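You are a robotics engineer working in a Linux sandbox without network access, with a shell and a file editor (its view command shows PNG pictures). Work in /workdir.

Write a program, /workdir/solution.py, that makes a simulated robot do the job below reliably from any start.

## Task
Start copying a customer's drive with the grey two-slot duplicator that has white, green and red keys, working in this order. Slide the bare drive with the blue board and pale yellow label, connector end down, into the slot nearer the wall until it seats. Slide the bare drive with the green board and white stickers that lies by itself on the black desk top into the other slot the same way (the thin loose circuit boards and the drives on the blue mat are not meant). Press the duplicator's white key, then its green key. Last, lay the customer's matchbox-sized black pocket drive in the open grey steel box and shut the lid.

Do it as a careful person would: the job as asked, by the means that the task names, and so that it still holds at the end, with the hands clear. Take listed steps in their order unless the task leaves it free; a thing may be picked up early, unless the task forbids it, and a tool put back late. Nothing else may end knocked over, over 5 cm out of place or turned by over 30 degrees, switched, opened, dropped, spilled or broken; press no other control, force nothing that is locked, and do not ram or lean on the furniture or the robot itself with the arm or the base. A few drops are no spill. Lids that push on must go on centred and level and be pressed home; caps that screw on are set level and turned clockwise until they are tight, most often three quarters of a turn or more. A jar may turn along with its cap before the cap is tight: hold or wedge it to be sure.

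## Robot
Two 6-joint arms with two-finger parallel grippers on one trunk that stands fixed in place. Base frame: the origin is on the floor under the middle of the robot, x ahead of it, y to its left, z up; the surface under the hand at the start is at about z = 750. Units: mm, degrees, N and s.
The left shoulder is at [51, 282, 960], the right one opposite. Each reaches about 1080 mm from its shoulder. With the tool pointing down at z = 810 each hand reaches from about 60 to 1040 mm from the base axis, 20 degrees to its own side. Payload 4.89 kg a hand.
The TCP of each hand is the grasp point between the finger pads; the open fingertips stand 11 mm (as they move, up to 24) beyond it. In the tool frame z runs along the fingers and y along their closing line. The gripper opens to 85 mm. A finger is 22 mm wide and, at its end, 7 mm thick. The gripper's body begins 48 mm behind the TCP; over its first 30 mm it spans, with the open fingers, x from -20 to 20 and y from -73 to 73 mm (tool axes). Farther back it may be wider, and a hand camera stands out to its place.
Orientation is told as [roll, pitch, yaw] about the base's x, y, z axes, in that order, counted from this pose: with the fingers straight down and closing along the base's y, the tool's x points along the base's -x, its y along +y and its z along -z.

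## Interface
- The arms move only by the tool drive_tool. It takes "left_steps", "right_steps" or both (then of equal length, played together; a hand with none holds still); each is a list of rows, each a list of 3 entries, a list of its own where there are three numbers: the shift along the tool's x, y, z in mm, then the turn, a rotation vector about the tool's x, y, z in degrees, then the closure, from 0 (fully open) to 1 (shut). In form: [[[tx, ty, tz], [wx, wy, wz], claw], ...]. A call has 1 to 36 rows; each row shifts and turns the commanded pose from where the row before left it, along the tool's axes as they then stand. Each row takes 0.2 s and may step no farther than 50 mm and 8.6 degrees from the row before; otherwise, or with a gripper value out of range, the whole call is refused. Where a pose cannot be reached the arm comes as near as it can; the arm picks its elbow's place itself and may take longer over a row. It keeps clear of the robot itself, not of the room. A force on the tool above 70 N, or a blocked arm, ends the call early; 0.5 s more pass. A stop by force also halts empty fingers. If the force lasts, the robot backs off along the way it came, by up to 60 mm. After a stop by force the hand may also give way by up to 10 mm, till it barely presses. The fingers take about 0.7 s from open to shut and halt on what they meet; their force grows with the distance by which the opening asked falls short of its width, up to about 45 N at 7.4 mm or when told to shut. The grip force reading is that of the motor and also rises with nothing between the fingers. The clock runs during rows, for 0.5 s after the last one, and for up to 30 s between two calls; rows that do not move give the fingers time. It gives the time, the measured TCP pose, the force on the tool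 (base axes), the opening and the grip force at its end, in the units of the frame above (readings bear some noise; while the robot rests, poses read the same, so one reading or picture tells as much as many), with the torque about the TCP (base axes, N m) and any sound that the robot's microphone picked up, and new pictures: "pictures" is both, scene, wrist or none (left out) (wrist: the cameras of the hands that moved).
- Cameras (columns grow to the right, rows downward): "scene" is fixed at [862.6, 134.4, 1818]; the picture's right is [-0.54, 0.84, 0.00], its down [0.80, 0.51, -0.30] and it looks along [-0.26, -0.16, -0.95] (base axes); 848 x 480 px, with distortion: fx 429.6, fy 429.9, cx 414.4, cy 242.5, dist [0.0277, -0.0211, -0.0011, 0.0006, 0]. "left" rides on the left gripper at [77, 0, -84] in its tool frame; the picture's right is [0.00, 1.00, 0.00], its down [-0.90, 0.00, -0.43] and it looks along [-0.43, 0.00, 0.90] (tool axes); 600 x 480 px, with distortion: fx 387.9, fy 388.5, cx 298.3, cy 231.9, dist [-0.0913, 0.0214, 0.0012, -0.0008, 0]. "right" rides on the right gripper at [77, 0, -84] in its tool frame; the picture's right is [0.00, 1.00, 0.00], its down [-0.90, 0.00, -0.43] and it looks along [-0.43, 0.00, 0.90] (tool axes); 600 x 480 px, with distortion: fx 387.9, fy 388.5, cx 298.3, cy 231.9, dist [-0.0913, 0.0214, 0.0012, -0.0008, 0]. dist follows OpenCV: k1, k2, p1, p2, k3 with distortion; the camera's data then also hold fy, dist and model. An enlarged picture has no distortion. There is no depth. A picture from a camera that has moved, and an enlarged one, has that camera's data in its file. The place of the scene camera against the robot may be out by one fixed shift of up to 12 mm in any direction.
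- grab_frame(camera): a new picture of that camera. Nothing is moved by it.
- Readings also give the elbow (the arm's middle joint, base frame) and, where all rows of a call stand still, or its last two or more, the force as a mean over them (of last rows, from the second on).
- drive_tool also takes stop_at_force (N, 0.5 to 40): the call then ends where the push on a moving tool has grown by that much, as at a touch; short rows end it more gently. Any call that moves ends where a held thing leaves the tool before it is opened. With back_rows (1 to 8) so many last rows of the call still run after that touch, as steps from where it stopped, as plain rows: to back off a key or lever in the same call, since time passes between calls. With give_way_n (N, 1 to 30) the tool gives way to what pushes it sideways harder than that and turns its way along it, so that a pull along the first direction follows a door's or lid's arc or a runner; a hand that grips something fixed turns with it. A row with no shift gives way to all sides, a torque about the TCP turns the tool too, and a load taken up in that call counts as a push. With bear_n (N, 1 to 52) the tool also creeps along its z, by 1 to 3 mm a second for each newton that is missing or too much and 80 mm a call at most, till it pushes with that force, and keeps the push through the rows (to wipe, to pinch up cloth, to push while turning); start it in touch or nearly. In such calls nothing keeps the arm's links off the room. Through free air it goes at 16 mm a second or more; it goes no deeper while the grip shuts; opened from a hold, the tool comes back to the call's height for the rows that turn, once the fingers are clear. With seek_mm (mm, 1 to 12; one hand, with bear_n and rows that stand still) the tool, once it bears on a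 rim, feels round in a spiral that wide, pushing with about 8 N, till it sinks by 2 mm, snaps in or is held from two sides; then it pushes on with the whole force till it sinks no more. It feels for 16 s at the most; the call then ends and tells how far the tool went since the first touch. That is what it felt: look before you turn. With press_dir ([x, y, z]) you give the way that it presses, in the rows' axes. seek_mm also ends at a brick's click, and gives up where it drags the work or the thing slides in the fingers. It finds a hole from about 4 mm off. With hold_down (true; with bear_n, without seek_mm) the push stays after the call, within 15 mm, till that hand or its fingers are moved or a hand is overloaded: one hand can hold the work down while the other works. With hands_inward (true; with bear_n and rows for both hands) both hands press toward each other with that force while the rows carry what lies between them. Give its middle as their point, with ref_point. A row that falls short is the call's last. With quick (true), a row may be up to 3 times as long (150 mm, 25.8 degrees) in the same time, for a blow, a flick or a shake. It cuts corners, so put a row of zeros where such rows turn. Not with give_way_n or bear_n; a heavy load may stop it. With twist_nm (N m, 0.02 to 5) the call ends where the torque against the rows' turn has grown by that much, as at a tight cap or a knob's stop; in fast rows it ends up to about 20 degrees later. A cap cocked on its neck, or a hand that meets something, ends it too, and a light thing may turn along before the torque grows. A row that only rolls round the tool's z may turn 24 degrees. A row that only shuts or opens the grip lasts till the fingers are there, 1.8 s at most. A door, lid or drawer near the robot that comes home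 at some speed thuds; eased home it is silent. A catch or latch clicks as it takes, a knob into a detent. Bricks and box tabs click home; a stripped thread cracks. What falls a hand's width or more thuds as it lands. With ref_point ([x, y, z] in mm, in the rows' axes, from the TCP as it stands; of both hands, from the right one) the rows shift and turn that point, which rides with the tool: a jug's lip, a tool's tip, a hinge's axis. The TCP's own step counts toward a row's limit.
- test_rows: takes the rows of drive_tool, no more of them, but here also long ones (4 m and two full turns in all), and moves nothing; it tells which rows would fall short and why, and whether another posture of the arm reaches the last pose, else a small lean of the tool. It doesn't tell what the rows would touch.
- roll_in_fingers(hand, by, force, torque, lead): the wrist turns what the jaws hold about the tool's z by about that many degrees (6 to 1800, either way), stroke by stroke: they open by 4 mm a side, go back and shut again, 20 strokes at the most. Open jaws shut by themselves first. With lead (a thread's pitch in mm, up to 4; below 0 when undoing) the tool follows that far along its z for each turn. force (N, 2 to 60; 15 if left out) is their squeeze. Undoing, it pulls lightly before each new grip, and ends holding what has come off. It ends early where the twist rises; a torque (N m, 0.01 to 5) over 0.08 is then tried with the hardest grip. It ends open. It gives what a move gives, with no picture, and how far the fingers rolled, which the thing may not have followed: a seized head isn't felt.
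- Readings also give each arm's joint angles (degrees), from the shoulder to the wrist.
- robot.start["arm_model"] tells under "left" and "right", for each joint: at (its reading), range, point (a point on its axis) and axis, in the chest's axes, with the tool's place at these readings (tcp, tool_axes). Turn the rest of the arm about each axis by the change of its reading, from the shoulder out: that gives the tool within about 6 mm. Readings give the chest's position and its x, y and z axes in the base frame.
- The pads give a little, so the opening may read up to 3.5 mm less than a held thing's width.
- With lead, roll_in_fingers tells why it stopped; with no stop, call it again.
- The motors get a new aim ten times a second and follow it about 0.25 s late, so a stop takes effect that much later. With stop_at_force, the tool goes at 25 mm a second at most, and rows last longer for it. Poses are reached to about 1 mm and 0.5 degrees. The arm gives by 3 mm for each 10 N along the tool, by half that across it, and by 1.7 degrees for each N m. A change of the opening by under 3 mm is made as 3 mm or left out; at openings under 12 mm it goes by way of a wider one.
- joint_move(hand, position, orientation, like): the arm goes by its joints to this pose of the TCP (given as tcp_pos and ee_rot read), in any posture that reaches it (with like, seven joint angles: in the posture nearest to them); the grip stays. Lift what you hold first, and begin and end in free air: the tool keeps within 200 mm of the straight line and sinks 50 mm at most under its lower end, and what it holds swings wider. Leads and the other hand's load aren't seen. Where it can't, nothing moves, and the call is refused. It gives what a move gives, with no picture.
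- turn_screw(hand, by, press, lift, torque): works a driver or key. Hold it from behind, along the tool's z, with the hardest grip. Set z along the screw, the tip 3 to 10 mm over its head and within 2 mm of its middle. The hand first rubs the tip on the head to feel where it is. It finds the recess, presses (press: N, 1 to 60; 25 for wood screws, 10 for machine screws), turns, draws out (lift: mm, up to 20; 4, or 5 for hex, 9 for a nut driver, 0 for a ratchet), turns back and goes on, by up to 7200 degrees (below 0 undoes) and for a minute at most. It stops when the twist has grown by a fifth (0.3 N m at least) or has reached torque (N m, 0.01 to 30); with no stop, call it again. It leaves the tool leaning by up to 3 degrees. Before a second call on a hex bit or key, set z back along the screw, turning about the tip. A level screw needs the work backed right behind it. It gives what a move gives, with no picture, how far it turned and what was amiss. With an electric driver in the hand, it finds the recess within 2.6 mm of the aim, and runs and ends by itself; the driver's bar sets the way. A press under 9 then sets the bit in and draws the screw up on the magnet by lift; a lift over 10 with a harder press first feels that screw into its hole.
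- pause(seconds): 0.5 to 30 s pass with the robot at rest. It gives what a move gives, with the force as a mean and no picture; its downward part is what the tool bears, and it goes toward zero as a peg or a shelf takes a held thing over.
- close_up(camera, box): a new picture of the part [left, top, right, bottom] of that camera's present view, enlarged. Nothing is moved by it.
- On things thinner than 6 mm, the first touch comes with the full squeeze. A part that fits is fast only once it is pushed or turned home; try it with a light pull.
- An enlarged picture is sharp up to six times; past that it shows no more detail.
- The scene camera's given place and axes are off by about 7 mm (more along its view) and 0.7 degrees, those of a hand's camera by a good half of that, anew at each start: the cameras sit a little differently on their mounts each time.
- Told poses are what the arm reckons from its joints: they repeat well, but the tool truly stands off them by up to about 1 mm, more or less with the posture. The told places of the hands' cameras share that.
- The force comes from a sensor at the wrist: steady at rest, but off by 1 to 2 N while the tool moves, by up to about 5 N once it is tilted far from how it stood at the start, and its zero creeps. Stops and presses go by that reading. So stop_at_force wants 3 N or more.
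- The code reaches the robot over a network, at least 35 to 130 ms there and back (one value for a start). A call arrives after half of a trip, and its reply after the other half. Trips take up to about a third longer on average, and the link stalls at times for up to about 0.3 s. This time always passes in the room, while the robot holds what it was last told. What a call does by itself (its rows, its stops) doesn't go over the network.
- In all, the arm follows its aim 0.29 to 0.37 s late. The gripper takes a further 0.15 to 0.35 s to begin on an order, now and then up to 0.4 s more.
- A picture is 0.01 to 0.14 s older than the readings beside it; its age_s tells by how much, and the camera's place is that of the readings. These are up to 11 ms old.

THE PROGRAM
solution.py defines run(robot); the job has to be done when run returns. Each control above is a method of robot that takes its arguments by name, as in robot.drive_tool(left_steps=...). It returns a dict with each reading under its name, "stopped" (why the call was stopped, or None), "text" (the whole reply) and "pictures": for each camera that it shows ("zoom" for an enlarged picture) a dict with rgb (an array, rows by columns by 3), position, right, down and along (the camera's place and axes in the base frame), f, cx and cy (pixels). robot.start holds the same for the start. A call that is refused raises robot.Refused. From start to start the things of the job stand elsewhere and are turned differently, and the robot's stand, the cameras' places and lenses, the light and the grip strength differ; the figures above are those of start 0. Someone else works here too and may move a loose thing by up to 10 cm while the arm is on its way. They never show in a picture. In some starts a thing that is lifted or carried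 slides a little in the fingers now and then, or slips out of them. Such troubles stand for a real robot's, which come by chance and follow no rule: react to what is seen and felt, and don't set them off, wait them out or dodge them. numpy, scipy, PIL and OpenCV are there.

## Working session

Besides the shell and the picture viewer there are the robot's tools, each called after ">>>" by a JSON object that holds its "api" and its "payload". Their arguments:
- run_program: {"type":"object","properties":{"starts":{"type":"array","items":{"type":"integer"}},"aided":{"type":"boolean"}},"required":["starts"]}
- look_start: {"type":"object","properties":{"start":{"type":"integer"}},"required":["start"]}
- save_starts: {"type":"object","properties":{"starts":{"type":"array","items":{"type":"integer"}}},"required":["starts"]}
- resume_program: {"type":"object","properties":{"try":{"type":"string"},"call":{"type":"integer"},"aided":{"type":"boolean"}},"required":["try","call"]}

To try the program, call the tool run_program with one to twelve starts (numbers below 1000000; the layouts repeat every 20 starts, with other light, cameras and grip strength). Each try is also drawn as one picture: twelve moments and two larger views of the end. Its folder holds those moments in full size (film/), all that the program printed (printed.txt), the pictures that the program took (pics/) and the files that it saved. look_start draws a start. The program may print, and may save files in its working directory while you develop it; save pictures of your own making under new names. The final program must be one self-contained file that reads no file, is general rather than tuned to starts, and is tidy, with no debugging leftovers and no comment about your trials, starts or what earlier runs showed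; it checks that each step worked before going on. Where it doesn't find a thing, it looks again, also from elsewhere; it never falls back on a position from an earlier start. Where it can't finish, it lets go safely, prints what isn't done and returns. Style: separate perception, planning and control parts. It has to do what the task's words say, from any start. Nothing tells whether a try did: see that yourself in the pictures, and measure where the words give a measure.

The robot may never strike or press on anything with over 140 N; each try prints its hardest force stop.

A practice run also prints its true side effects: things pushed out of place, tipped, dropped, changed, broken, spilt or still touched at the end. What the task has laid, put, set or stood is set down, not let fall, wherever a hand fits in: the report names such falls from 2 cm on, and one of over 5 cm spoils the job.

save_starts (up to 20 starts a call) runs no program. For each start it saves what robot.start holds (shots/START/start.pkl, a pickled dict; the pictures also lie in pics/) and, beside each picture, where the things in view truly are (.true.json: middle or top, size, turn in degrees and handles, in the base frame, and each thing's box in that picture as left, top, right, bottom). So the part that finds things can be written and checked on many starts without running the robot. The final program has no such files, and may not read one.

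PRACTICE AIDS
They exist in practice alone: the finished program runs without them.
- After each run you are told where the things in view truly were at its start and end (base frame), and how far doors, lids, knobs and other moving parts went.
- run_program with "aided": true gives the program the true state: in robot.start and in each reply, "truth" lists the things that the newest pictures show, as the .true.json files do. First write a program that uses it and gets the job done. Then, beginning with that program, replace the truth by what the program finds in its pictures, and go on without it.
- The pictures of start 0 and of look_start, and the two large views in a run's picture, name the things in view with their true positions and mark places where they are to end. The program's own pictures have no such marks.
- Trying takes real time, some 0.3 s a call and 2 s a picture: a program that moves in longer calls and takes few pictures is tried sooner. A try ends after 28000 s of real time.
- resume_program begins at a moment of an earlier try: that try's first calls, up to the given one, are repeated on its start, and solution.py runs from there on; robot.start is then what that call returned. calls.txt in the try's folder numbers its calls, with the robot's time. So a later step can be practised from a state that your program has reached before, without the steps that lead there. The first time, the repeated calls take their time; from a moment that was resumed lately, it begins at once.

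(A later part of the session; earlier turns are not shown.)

```bash
cd /workdir; cat src/g_job.py src/z_dev.py
```

```text
class Job:
    """The steps of the task. Each one looks afresh, checks its result, and may be called again after a setback."""
    SCENE_TILES = ((950, 0), (700, 0), (420, -40))
    SWEEP = ((800, -60), (800, 140), (1000, 50), (600, -120), (600, 120), (400, -120), (400, 100))

    def __init__(self, robot):
        self.robot = robot
        self.left, self.right = Hand(robot, "left"), Hand(robot, "right")
        self.last_seen = {}
        self.in_slot = {}
        self.pocket_laid = False

    # Finding things

    def overview(self, shapes):
        """Note where the scene camera sees these things."""
        whole = View(self.robot.start["pictures"]["scene"])
        missing = list(shapes)
        for tile in self.SCENE_TILES:
            if missing:
                middle = np.array([*tile, DESK])
                pixel, radius = whole.project(middle), 250 * whole.scale(middle)
                box = np.clip([pixel - radius, pixel + radius], 0, whole.rgb.shape[1::-1]).astype(int)
                view = View(self.robot.close_up(camera="scene", box=box.ravel().tolist())["pictures"]["zoom"])
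                for shape in list(missing):
                    pose = locate(view, shape, tile, 270, FROM_AFAR)
                    if pose is not None:
                        self.last_seen[shape] = pose
                        missing.remove(shape)

    def leads(self, hand, shape):
        """Places to look for a thing, the likeliest first."""
        if hand.lost_at is not None and shape not in (DUPLICATOR, BOX):
            place, hand.lost_at = hand.lost_at, None
            yield place
        if shape in self.last_seen:
            yield self.last_seen.pop(shape)[:2, 3]
        hand.park()
        self.overview([shape])
        if shape in self.last_seen:
            yield self.last_seen.pop(shape)[:2, 3]
        yield from self.SWEEP

    def find(self, hand, shape):
        for place in self.leads(hand, shape):
            with suppress(NoWay):
                pose = locate(hand.survey(place), shape, place, 190)
                if pose is not None:
                    self.last_seen[shape] = pose
                    return pose
        raise Setback(f"the {shape.name} was not found")

    def find_again(self, view, shape, freedom=ON_DESK):
        """The exact pose of a thing that should still be where it was last seen."""
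        pose, _ = confirm(view, shape, self.last_seen[shape], freedom, expected=True)
        if pose is None:
            raise Setback(f"the {shape.name} is no longer where it was")
        self.last_seen[shape] = level(pose[:3, 3], yaw_of(pose))
        return self.last_seen[shape]

    def close_in(self, hand, shape, tool_at, heights):
        """Come down over a thing in stages and look at each, in case it has been moved meanwhile."""
        for height in heights:
            hand.move(raised(tool_at(self.on_desk(shape)), height))
            self.find_again(hand.look(), shape)
        return self.on_desk(shape)

    def on_desk(self, shape):
        return at_height(self.last_seen[shape], DESK + shape.height)

    def obstacles(self):
        known = box_obstacles(self.on_desk(BOX)) if BOX in self.last_seen else []
        if DUPLICATOR in self.last_seen:
            known += duplicator_obstacles(self.on_desk(DUPLICATOR), self.in_slot.values())
        return known

    def see_duplicator(self, view):
        """The duplicator's pose, from a view in which the drives in its slots hide parts of it."""
        for slot in self.in_slot.values():
            above = block((-52, 15), (-37, 37), (-11, 1))
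            view.hide(carry(drive_in_slot(self.last_seen[DUPLICATOR], slot, -SLOT_DEPTH), above))
        return self.find_again(view, DUPLICATOR, (20, 20, 4, 0.3, 0.3, 10))

    def inspect_duplicator(self):
        """Look at the duplicator's top and front from close by; gives its pose and the view."""
        hand = self.left
        for searched in (False, True):
            if searched or DUPLICATOR not in self.last_seen:
                self.find(hand, DUPLICATOR)
            duplicator = self.last_seen[DUPLICATOR]
            post = viewpoint(carry(duplicator, (-15, 0, 5)), tool_axes(yaw_of(duplicator), 28), 220)
            hand.rise(post[2, 3])
            hand.set_out([[at_height(post, max(post[2, 3], hand.pose[2, 3])), post]])
            hand.move(post)
            hand.look()
            try:
                return self.see_duplicator(hand.view()), hand.view()
            except Setback:
                if searched:
                    raise

    def look_at_box(self):
        """A view of the whole box and its lid from above."""
        hand = self.right
        hand.rise()
        posts = sorted(box_lookouts(self.on_desk(BOX)), key=lambda post: apart(post, hand.pose)[1])
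        hand.set_out([[post] for post in posts])
        return hand.look()

    def inspect_box(self):
        """The open box's pose, and a view of it from above."""
        for searched in (False, True):
            if searched or BOX not in self.last_seen:
                self.find(self.right, BOX)
            view = self.look_at_box()
            try:
                self.find_again(view, BOX)
                return self.on_desk(BOX), view
            except Setback:
                if searched:
                    raise

    # Picking things up

    def take(self, hand, shape, grasp, ways, open_gap, width):
        """Grip a thing in the first of these ways that can be done, and give its pose in the tool's frame."""
        pose = self.find(hand, shape)
        hand.open_to(open_gap)
        grasps = [grasp(pose, open_gap, *way) for way in ways]
        way = ways[hand.set_out([[raised(tool, 150), tool] for tool in grasps], self.obstacles())]
        pose = self.close_in(hand, shape, lambda seen: grasp(seen, open_gap, *way), (110, 35))
        hand.pick(grasp(pose, open_gap, *way), grasp(pose, width, *way), width)
        return np.linalg.inv(hand.pose) @ pose

    def drag_free(self, hand, shape, toward):
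        """Slide a thing that the fingers cannot get at a little way toward a clear place."""
        pose = self.find(hand, shape)
        hand.open_to(0)
        top = shift(*pose[:3, 3])
        touches = [corner_on(top @ turn(z=yaw), tilt, 0) for tilt in (0, 20, 35) for yaw in (0, 45, -45, 90, -90)]
        touch = touches[hand.set_out([[raised(tool, 120), tool] for tool in touches], self.obstacles())]
        hand.move(raised(touch, 40))
        way = (toward - pose)[:2, 3]
        hand.drag(touch, unit(way) * np.clip(np.linalg.norm(way), 20, 50))

    def swing_drive(self, held, end, pitch, further=()):
        """Lift the drive that was just gripped and bring it low over the desk to above the lying pose end."""
        hand = self.left
        plans = [[pose @ np.linalg.inv(held) for pose in poses] for poses in drive_swings(hand.pose @ held, end, pitch)]
        hand.move(plans[0][0], stride=8.0)
        hand.move(*plans[hand.set_out([[*plan, *further] for plan in plans], self.obstacles())][1:])

    def stage_drive(self, shape):
        """Lay a drive that lies awkwardly down before the duplicator."""
        hand, place = self.left, staging_place(self.on_desk(DUPLICATOR))
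        ways = list(itertools.product((0, 15, -15, 30, -30), (0, 180)))
        try:
            held = self.take(hand, shape, drive_grasp, ways, DRIVE_OPEN_GAP, DRIVE_WIDTH)
        except NoWay:
            self.drag_free(hand, shape, place)
            raise
        self.swing_drive(held, place, 0)
        hand.touch_down(place @ np.linalg.inv(held), early=12.0)
        hand.let_go()
        self.last_seen[shape] = place

    def take_drive(self, shape):
        """Grip a drive with fingers that lean toward its connector, and give its pose in the tool's frame."""
        for staged in (False, True):
            try:
                return self.take(self.left, shape, drive_grasp, [(35,), (42,), (27,)], DRIVE_OPEN_GAP, DRIVE_WIDTH)
            except NoWay:
                if staged:
                    raise
                self.stage_drive(shape)

    # The steps

    def prepare(self):
        self.right.park()
        self.left.park()
        self.overview([DUPLICATOR, OLD_DRIVE, NEW_DRIVE, POCKET_DRIVE, BOX])
        self.left.calibrate()

    def load_drive(self, shape, slot):
        if shape not in self.in_slot:
            self.inspect_duplicator()
            self.slide_in(shape, slot, self.take_drive(shape))
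        if self.drive_standoff(shape) > 2:
            self.press_home(shape)
            if self.drive_standoff(shape) > 2:
                raise Setback(f"the {shape.name} is not seated")

    def see_held(self, view, shape, held):
        """The held drive's pose in the tool's frame. The drive is then left out of the view."""
        drive = locate_drive_near(view, shape, slipped_poses(self.left.pose @ held))
        if drive is None:
            raise Setback(f"the {shape.name} does not sit in the fingers as it should")
        view.hide(carry(drive, DRIVE_CORNERS))
        return np.linalg.inv(self.left.pose) @ drive

    def slide_in(self, shape, slot, held):
        """Turn the held drive and stand it upright, line it up with the slot by sight, and push it home."""
        hand = self.left

        def tool(place, height, aside=0.0):
            return drive_in_slot(self.last_seen[DUPLICATOR] @ shift(y=aside), place, height) @ np.linalg.inv(held)

        def sight():
            nonlocal held
            view = hand.look()
            held = self.see_held(view, shape, held)
            self.see_duplicator(view)

        before = staging_place(self.on_desk(DUPLICATOR)) @ shift(-15) @ turn(z=180)
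        self.swing_drive(held, before, 35, further=[tool(-90, 70), tool(slot, 20), tool(slot, -SLOT_DEPTH)])
        hand.move(tool(-130, 10), tool(-90, 70))
        sight()
        hand.move(tool(NEAR_SLOT, 22))
        sight()
        for ahead, aside in ((0, 0), (0, 0), (1.5, 0), (-1.5, 0), (0, 1.5), (0, -1.5), (3, 0), (-3, 0)):
            hand.move(tool(slot, 10), stride=10.0)
            sight()
            for height in (6, 4):
                hand.move(tool(slot + ahead, height, aside))
            if not hand.feel(tool(slot + ahead, -10, aside), force=4, stride=1.0):
                break
            hand.move(raised(hand.pose, 8), stride=4.0)
        else:
            raise Setback(f"the {shape.name} does not enter its slot")
        self.in_slot[shape] = slot
        try:
            if not hand.feel(raised(hand.pose, 15 - SLOT_DEPTH), force=10, stride=2.0):
                hand.feel(raised(hand.pose, -25), force=12, stride=1.0)
        finally:
            hand.let_go()

    def drive_standoff(self, shape):
        """How far a drive stands above its seat."""
        duplicator, view = self.inspect_duplicator()
        slot = self.in_slot[shape]
        view.hide(carry(duplicator, block((-52, slot - 6), (-75, 75), (-58, 1))))
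        guesses = [drive_in_slot(duplicator, slot, height) for height in np.arange(-SLOT_DEPTH, 0, 3.0)]
        drive = locate_drive_near(view, shape, guesses)
        if drive is None:
            del self.in_slot[shape]
            raise Setback(f"the {shape.name} is not in its slot")
        return drive[2, 3] - guesses[0][2, 3]

    def press_home(self, shape):
        hand = self.left
        top = self.last_seen[DUPLICATOR] @ shift(self.in_slot[shape], 0, 2 * DRIVE_HALF_LENGTH - SLOT_DEPTH)
        push = corner_on(top, 50, 0)
        hand.open_to(0)
        hand.move(at_height(hand.pose, push[2, 3] + 50), raised(push, 50))
        hand.feel(raised(push, -15), force=20, stride=2.0)
        hand.move(raised(push, 50))

    def press_key(self, key, before, after):
        """Press a key if the display reads as it should before, and see that it then reads as it should after."""
        hand = self.left
        duplicator, view = self.inspect_duplicator()
        if read_display(view, duplicator) == before:
            hand.open_to(0)
            hand.move(raised(key_touch(self.on_desk(DUPLICATOR), key), 35))
            self.see_duplicator(hand.look())
            touch = key_touch(self.on_desk(DUPLICATOR), key)
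            hand.move(raised(touch, 8), stride=10.0)
            hand.feel(raised(touch, -10), force=6, stride=1.0)
            hand.move(raised(touch, 25), stride=10.0)
            duplicator, view = self.inspect_duplicator()
        word = read_display(view, duplicator)
        if word not in after:
            raise Setback(f"the display reads {word or 'no known word'}")

    def change_hands(self):
        self.left.park()
        self.right.calibrate()

    def stow_pocket_drive(self):
        hand = self.right
        box, view = self.inspect_box()
        if self.pocket_laid and holds_pocket_drive(view, box):
            return
        self.pocket_laid = False
        try:
            self.take(hand, POCKET_DRIVE, pocket_grasp, [(0,), (180,)], POCKET_OPEN_GAP, POCKET_WIDTH)
        except NoWay:
            self.drag_free(hand, POCKET_DRIVE, box)
            raise
        hand.move(raised(hand.pose, POCKET_LIFT), stride=8.0)
        hand.move(low_approach(hand.pose, box))
        hand.rise()
        rolls = (0, 30, -30, 60, -60)
        roll = rolls[hand.set_out([from_above(pocket_in_box(box, roll)) for roll in rolls])]
        box = self.close_in(hand, BOX, lambda pose: pocket_in_box(pose, roll), (220, 130, 65))
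        hand.touch_down(pocket_in_box(box, roll), early=12.0)
        hand.let_go()
        self.pocket_laid = True
        box, view = self.inspect_box()
        if not holds_pocket_drive(view, box):
            raise Setback("the pocket drive is not in the box")

    def lid_is_shut(self):
        if BOX not in self.last_seen:
            return False
        box = self.on_desk(BOX)
        return locate(self.look_at_box(), SHUT_BOX, box[:2, 3], 120) is not None

    def shut_lid(self):
        hand = self.right
        if self.lid_is_shut():
            return
        box, view = self.inspect_box()
        angle = lid_angle(view, box)
        if angle is None:
            raise Setback("the lid cannot be made out")
        ways = list(itertools.product((35, 28), (90, -90)))
        way = ways[hand.set_out([from_above(*lid_stroke(box, angle, *way)) for way in ways])]
        hand.open_to(LID_GAP)
        first, *arc, last, free, clear = lid_stroke(box, angle, *way)
        hand.move(first @ shift(z=-32))
        if apart(self.find_again(hand.look(), BOX), box)[0] > 6:
            raise Setback("the box has moved")
        if hand.feel(first, force=4, stride=2.0) or hand.feel(*arc, force=10):
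            hand.move(hand.pose @ shift(z=-50), stride=10.0)
            raise Setback("the fingers met something at the lid")
        hand.move(last, stride=1.5)
        hand.move(free, stride=0.8)
        hand.move(clear, stride=10.0)
        if not self.lid_is_shut():
            raise Setback("the lid is not shut")

    def recover(self):
        """After a setback: put back what is still held, and get the hands up."""
        for hand in (self.left, self.right):
            if hand.load_width:
                hand.put_back()
            hand.rise()


def run(robot):
    job = Job(robot)
    steps = [("look over the desk", job.prepare),
             ("seat the blue drive in the far slot", lambda: job.load_drive(OLD_DRIVE, FAR_SLOT)),
             ("seat the green drive in the near slot", lambda: job.load_drive(NEW_DRIVE, NEAR_SLOT)),
             ("press the white key", lambda: job.press_key(WHITE_KEY, "STANDBY", ["READY"])),
             ("press the green key", lambda: job.press_key(GREEN_KEY, "READY", ["CLONING", "CLONED"])),
             ("look over the box", job.change_hands),
             ("lay the pocket drive in the box", job.stow_pocket_drive),
             ("shut the lid", job.shut_lid)]
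    for name, step in steps:
        for _ in range(4):
            try:
                step()
                break
            except Setback as setback:
                print(f"Setback while trying to {name}: {setback}")
                job.recover()
        else:
            print("not done", name)
            return
    job.right.park()


# ---- development logging (not part of the final program)
import pickle, traceback, sys, os
np.set_printoptions(precision=1, suppress=True, linewidth=220)
_LOG = open("log.txt", "w")
_S = dict(n=0, p=0, truth={}, pics=[])
def _w(*a): print(*a, file=_LOG, flush=True)
class _Robot:
    def __init__(s, r):
        s.r = r; s.start = r.start; s.Refused = r.Refused; s.note(r.start)
        if "scene" not in s.start["pictures"]: s.start = dict(s.start, pictures=s.grab_frame(camera="scene")["pictures"])
    def note(s, r):
        for t in r.get("truth") or []: _S["truth"][t["name"] + ("" if "centre" in t else "_top")] = t
    def __getattr__(s, name):
        def call(**kw):
            _S["n"] += 1
            r = getattr(s.r, name)(**kw); s.note(r)
            if r.get("pictures"): _S["p"] += 1
            if name == "drive_tool":
                k = "left" if "left_steps" in kw else "right"
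                ex = [x for x in r["text"].split("\n") if not x.startswith(("left_", "right_", "chest", "t:", "stopped", "truth")) and "joints allow" not in x and "picture" not in x]
                fr = sys._getframe(); names = []
                while fr:
                    if fr.f_code.co_name not in ("call", "play", "hold_still", "run", "_run", "<lambda>", "wrap", "<module>", "_run_code"): names.append(fr.f_code.co_name)
                    fr = fr.f_back
                if "look" not in names[:2] or r["stopped"]: _w(f"#{_S['n']} t{r['t']:.0f} {k[0]} {'<'.join(names[:3])} n{len(kw[k+'_steps'])}", np.array(r[k + "_tcp_pos"]), np.array(r[k + "_ee_rot"]), "F", np.array(r.get(k + "_mean force", r[k + "_ft_force"])),
                   "gap", r[k + "_finger_gap"], "j6", r[k + "_joint angles"][-1], ("STOP " + r["stopped"][:70]) if r["stopped"] else "", *[x[:90] for x in ex])
            elif name == "test_rows" and "every row is in reach" not in r: _w(f"#{_S['n']} test", r["text"][28:110])
            return r
        return call
def _truth(shape):
    T = _S["truth"]
    try:
        if shape in (OLD_DRIVE, NEW_DRIVE):
            t = T["old customer drive" if shape is OLD_DRIVE else "new blank drive"]
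            return level([*t["centre"][:2], 759.5], t["yaw"] - 90) if t["tilt"] < 3 and t["centre"][2] < 757 else (t["centre"], t["yaw"], t["tilt"])
        if shape is POCKET_DRIVE:
            t = T["small pocket drive"]; return level([*t["centre"][:2], t["centre"][2] + 5], t["yaw"] + 90) @ shift(-4)
        if shape is DUPLICATOR:
            t = T["duplicator's target bay_top"]; return level([*t["top"][:2], 808], t["yaw"] + 90) @ shift(6)
        if shape is BOX:
            t = T["steel drive box_top"]; return level([*t["top"][:2], 780.5], t["yaw"] + 90) @ shift(-7)
    except KeyError: return None
_confirm = confirm
def confirm(view, shape, guess, freedom=ON_DESK, expected=False):
    pose, score = _confirm(view, shape, guess, freedom, expected)
    if pose is not None or sys._getframe(1).f_code.co_name != "<listcomp>" and sys._getframe(1).f_code.co_name != "locate":
        f = fit(view, shape.edges, fit(view, shape.edges, guess, freedom, 5.).pose, freedom, 2.); T = _truth(shape)
        _w("   ", f"p{_S['p']}", shape.name, "OK" if pose is not None else "NO", f"like {likeness(view, shape, f.pose):.2f} sup {f.support:.2f} shown {f.shown:.2f}", "moved", step_between(guess, f.pose),
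           *(("err", step_between(T, f.pose)) if isinstance(T, np.ndarray) else ("mid", carry(f.pose, (0, 0, -4.75)), "down", f.pose[:3, 0] * 57.3, "true", T)))
        _S["pics"].append((_S["p"], shape.name, guess, f.pose, np.packbits(view.clear), view.pose))
    return pose, score
def _logged(name):
    f = globals()[name]
    def wrap(*a, **k):
        r = f(*a, **k); _w("    ", name, "->", r); return r
    globals()[name] = wrap
for _n in ("calibrate_mount", "lid_angle", "read_display", "holds_pocket_drive"): _logged(_n)
_print = print
def print(*a, **k):
    _print(*a, **k)
    if "file" not in k: _w("PRINT", *a)
_run = run
def run(robot):
    try: _run(_Robot(robot))
    except Exception: _w(traceback.format_exc()); _print(traceback.format_exc()[-600:])
    pickle.dump(_S["pics"], open("fits.pkl", "wb"))
```

```bash
cd /workdir; ls dev runs; cat dev/flip.py dev/t17.py dev/t18.py dev/show.py dev/mont.py dev/kin.py
```

```text
dev:
D.pkl
base.py
cal.py
col.py
disp.py
ev.py
exp2.py
exp3.py
exp4.py
flip.py
kin.py
lib.py
mean.pkl
mont.py
res1.py
show.py
t1.py
t10.py
t11.py
t12.py
t13.py
t14.py
t15.py
t16.py
t17.py
t18.py
t2.py
t3.py
t4.py
t5.py
t6.py
t7.py
t8.py
t9.py
tab2.py
x20.npy

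runs:
002_start0
003_start0
004_start1
005_start1
006_start1
007_start1
008_start20
009_start40
009_start41
009_start42
009_start43
009_start44
009_start45
009_start46
009_start47
009_start48
009_start49
010_start0
011_start20
012_start20
013_start20
014_start20
015_start20
016_start20
017_start101
017_start103
017_start104
017_start107
017_start109
017_start111
017_start113
017_start119
018_start102
018_start105
018_start106
018_start108
018_start110
018_start112
018_start121
018_start124
019_start108
020_start103
021_start103
022_start103
023_start103
024_start103

def _run(robot):
    job=Job(robot);job.prepare();hand=job.left
    for shape,x in((OLD_DRIVE,-130),(NEW_DRIVE,-260)):
        job.inspect_duplicator()
        held=job.take_drive(shape)
        D=job.on_desk(DUPLICATOR)
        before = staging_place(D) @ shift(x+115) @ turn(z=180)
        job.swing_drive(held,before,35)
        up=lambda h,a: D@shift(x,0,-58+h)@turn(y=-a)@np.linalg.inv(D)@drive_in_slot(D,0,0)@np.linalg.inv(held)
        hand.move(up(25,0),up(12,10))
        hand.feel(up(-5,10),force=4,stride=2)
        hand.open_to(85)
        hand.move(hand.pose@shift(z=-70)); hand.rise()
        p=carry(D,(x-50,0,-58))
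        for ax,d in((tool_axes(),300),(tool_axes(0,25),170),(tool_axes(0,25),130)):
            hand.move(viewpoint(p,ax,d)); hand.look()
        _w(_S["truth"]["old customer drive"],_S["truth"]["new blank drive"])
        hand.rise()
exec(open('dev/show.py').read().split("if __name__")[0])
import re
def mount(run):
    l=[x for x in open(run+'/log.txt') if 'calibrate_mount' in x][0];return np.array(re.search(r'\[(.*)\]',l)[1].split(),float)
def pic(run,name):
    p=json.load(open(f'{run}/pics/{name}.json'));p['rgb']=np.array(Image.open(f'{run}/pics/{name}.png').convert('RGB'));return View(p,mount(run))
def flat(v,pose,half,g):
    im=(cv2.cvtColor(v.flatten(pose,half,g),cv2.COLOR_Lab2RGB)*255).astype(np.uint8)
    for x in range(-50,51,10):
        c=int((x+half[0])/g);cv2.line(im,(c,0),(c,12 if x else 30),(255,0,255));r=int((x+half[1])/g);cv2.line(im,(0,r),(12 if x else 30,r),(255,0,255))
    return im
if __name__=='__main__':
    r='runs/019_start108';fs=sorted(glob.glob('runs/024_start103/pics/*_right.png'))
    ims=[flat(pic(r,'076_left'),level([854,99,759.5],-1),(60,45),.2),flat(pic(r,'124_left'),level([721,108,759.5],-4),(60,45),.2),
     flat(pic('runs/024_start103',os.path.basename(fs[-2])[:-4]),level([733,-115,760],89)@shift(-4),(36,27),.12)]
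    cv2.imwrite('pics/a.png',np.hstack(ims)[...,::-1])
exec(open('dev/t17.py').read().split("if __name__=='__main__':\n    r=")[0])
import time
def pic2(run,name):
    v=pic(run,name) if '023' not in run else None
    return v
cases=[('runs/018_start124','166_left',NEW_DRIVE,(978,49),(932,109,785)),('runs/018_start124','169_left',NEW_DRIVE,(950,49),(932,109,785)),
('runs/019_start108','073_left',OLD_DRIVE,(840,100),(854,99,755)),('runs/019_start108','122_left',NEW_DRIVE,(680,120),(721,108,755)),
('runs/024_start103',os.path.basename(sorted(glob.glob('runs/024_start103/pics/*_right.png'))[-3])[:-4],POCKET_DRIVE,(700,-60),(733,-115,755))]
ims=[]
for run,name,sh,mid,tr in cases:
    v=pic(run,name);t=time.time();p=locate_fallen(v,sh,mid,150);print(name,time.time()-t)
    if p is not None:
        print(carry(p,(0,0,-4.75)),tr,p[:3,2],p[:3,0],confirm(v,sh,p,ANYHOW)[1]);f,o=sh.face_toward(v,p);ims.append(draw(v,f.edges,p@o,v.rgb.copy()))
cv2.imwrite('pics/a.png',np.hstack(ims)[...,::-1])
# show.py run n1 n2 ... : pictures of these calls with the fitted edges
exec(open('dev/ev.py').read())
import json,os
from PIL import Image
def load(run,n):
    fs=[f for f in sorted(glob.glob(f'{run}/pics/*.png'),key=lambda f:int(os.path.basename(f).split('_')[0])) if not os.path.basename(f).startswith('000')][n-1:]
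    p=json.load(open(fs[0][:-4]+'.json'));p['rgb']=np.array(Image.open(fs[0]).convert('RGB'));return p
def view_of(run,n,pose=None,clear=None):
    v=View(load(run,n))
    if pose is not None:v.pose=pose
    if clear is not None:v.clear=np.unpackbits(clear).reshape(v.clear.shape)
    return v
SH={s.name:s for s in(OLD_DRIVE,NEW_DRIVE,POCKET_DRIVE,DUPLICATOR,BOX)}
if __name__=='__main__':
    run=glob.glob('runs/'+sys.argv[1]+'*')[0];F=pickle.load(open(run+'/fits.pkl','rb'));ims=[]
    for n in map(int,sys.argv[2:]):
        im=load(run,n)['rgb'].copy()
        for m,name,g,p,c,vp in F:
            if m==n:
                v=view_of(run,n,vp,c);im=draw(v,SH[name].edges,p,im)
                im[(v.clear-cv2.erode(v.clear,np.ones((3,3))))>0]=255,255,0
        cv2.putText(im,str(n),(5,20),0,.7,(255,255,0),2);ims.append(cv2.resize(im,(600,480)) if im.shape[1]!=600 else im)
    c=min(3,len(ims));ims+=[ims[0]*0]*(-len(ims)%c)
    cv2.imwrite('pics/a.png',np.vstack([np.hstack(ims[i:i+c]) for i in range(0,len(ims),c)])[...,::-1])
import sys
from PIL import Image
out=sys.argv[1];cols=int(sys.argv[2]);sc=float(sys.argv[3]);fs=sys.argv[4:]
ims=[Image.open(f).convert('RGB') for f in fs]
ims=[i.resize((int(i.width*sc),int(i.height*sc)),Image.LANCZOS) for i in ims]
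w=max(i.width for i in ims);h=max(i.height for i in ims)
M=Image.new('RGB',(w*cols,h*((len(ims)+cols-1)//cols)))
for k,i in enumerate(ims):M.paste(i,((k%cols)*w,(k//cols)*h))
M.save(out)
import numpy as np, pickle
from scipy.spatial.transform import Rotation as Rot
class Arm:
    def __init__(s, start, hand):
        m=start['arm_model'][hand]
        keep=[i for i,r in enumerate(m['range']) if r[1]>r[0]]
        s.keep=keep
        C=np.array(start['chest axes']).T; o=np.array(start['chest position'])
        s.q0=np.array(m['at'])[keep]; s.lim=np.array(m['range'])[keep]
        s.pt=np.array(m['point'])[keep]@C.T+o
        s.ax=np.array(m['axis'])[keep]@C.T; s.ax/=np.linalg.norm(s.ax,axis=1)[:,None]
        s.p0=C@np.array(m['tcp'])+o
        s.R0=Rot.from_matrix(C@np.array(m['tool_axes']).T).as_matrix()
    def fk(s,q):
        R=np.eye(3);t=np.zeros(3);P=[];A=[]
        for i in range(6):
            P.append(R@s.pt[i]+t);A.append(R@s.ax[i])
            r=Rot.from_rotvec(s.ax[i]*np.radians(q[i]-s.q0[i])).as_matrix()
            t=R@(s.pt[i]-r@s.pt[i])+t;R=R@r
        return R@s.p0+t,R@s.R0,np.array(P),np.array(A)
    def ik(s,p,R,q,it=60,lim=True):
        q=np.array(q,float)
        for _ in range(it):
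            pp,RR,P,A=s.fk(q)
            e=np.r_[p-pp,200*Rot.from_matrix(R@RR.T).as_rotvec()]
            if np.linalg.norm(e)<0.05:break
            J=np.vstack([np.cross(A,pp-P).T,200*A.T])
            d=np.degrees(np.linalg.solve(J.T@J+25*np.eye(6),J.T@e))
            d*=min(1,20/np.abs(d).max())
            q+=d
            if lim:q=np.clip(q,s.lim[:,0],s.lim[:,1])
            else: q[2]=max(q[2],2)
        return q,np.linalg.norm(e)
def frame(z,x):
    z=np.array(z,float);z/=np.linalg.norm(z);x=np.array(x,float);x-=z*(x@z);x/=np.linalg.norm(x)
    return np.c_[x,np.cross(z,x),z]
```

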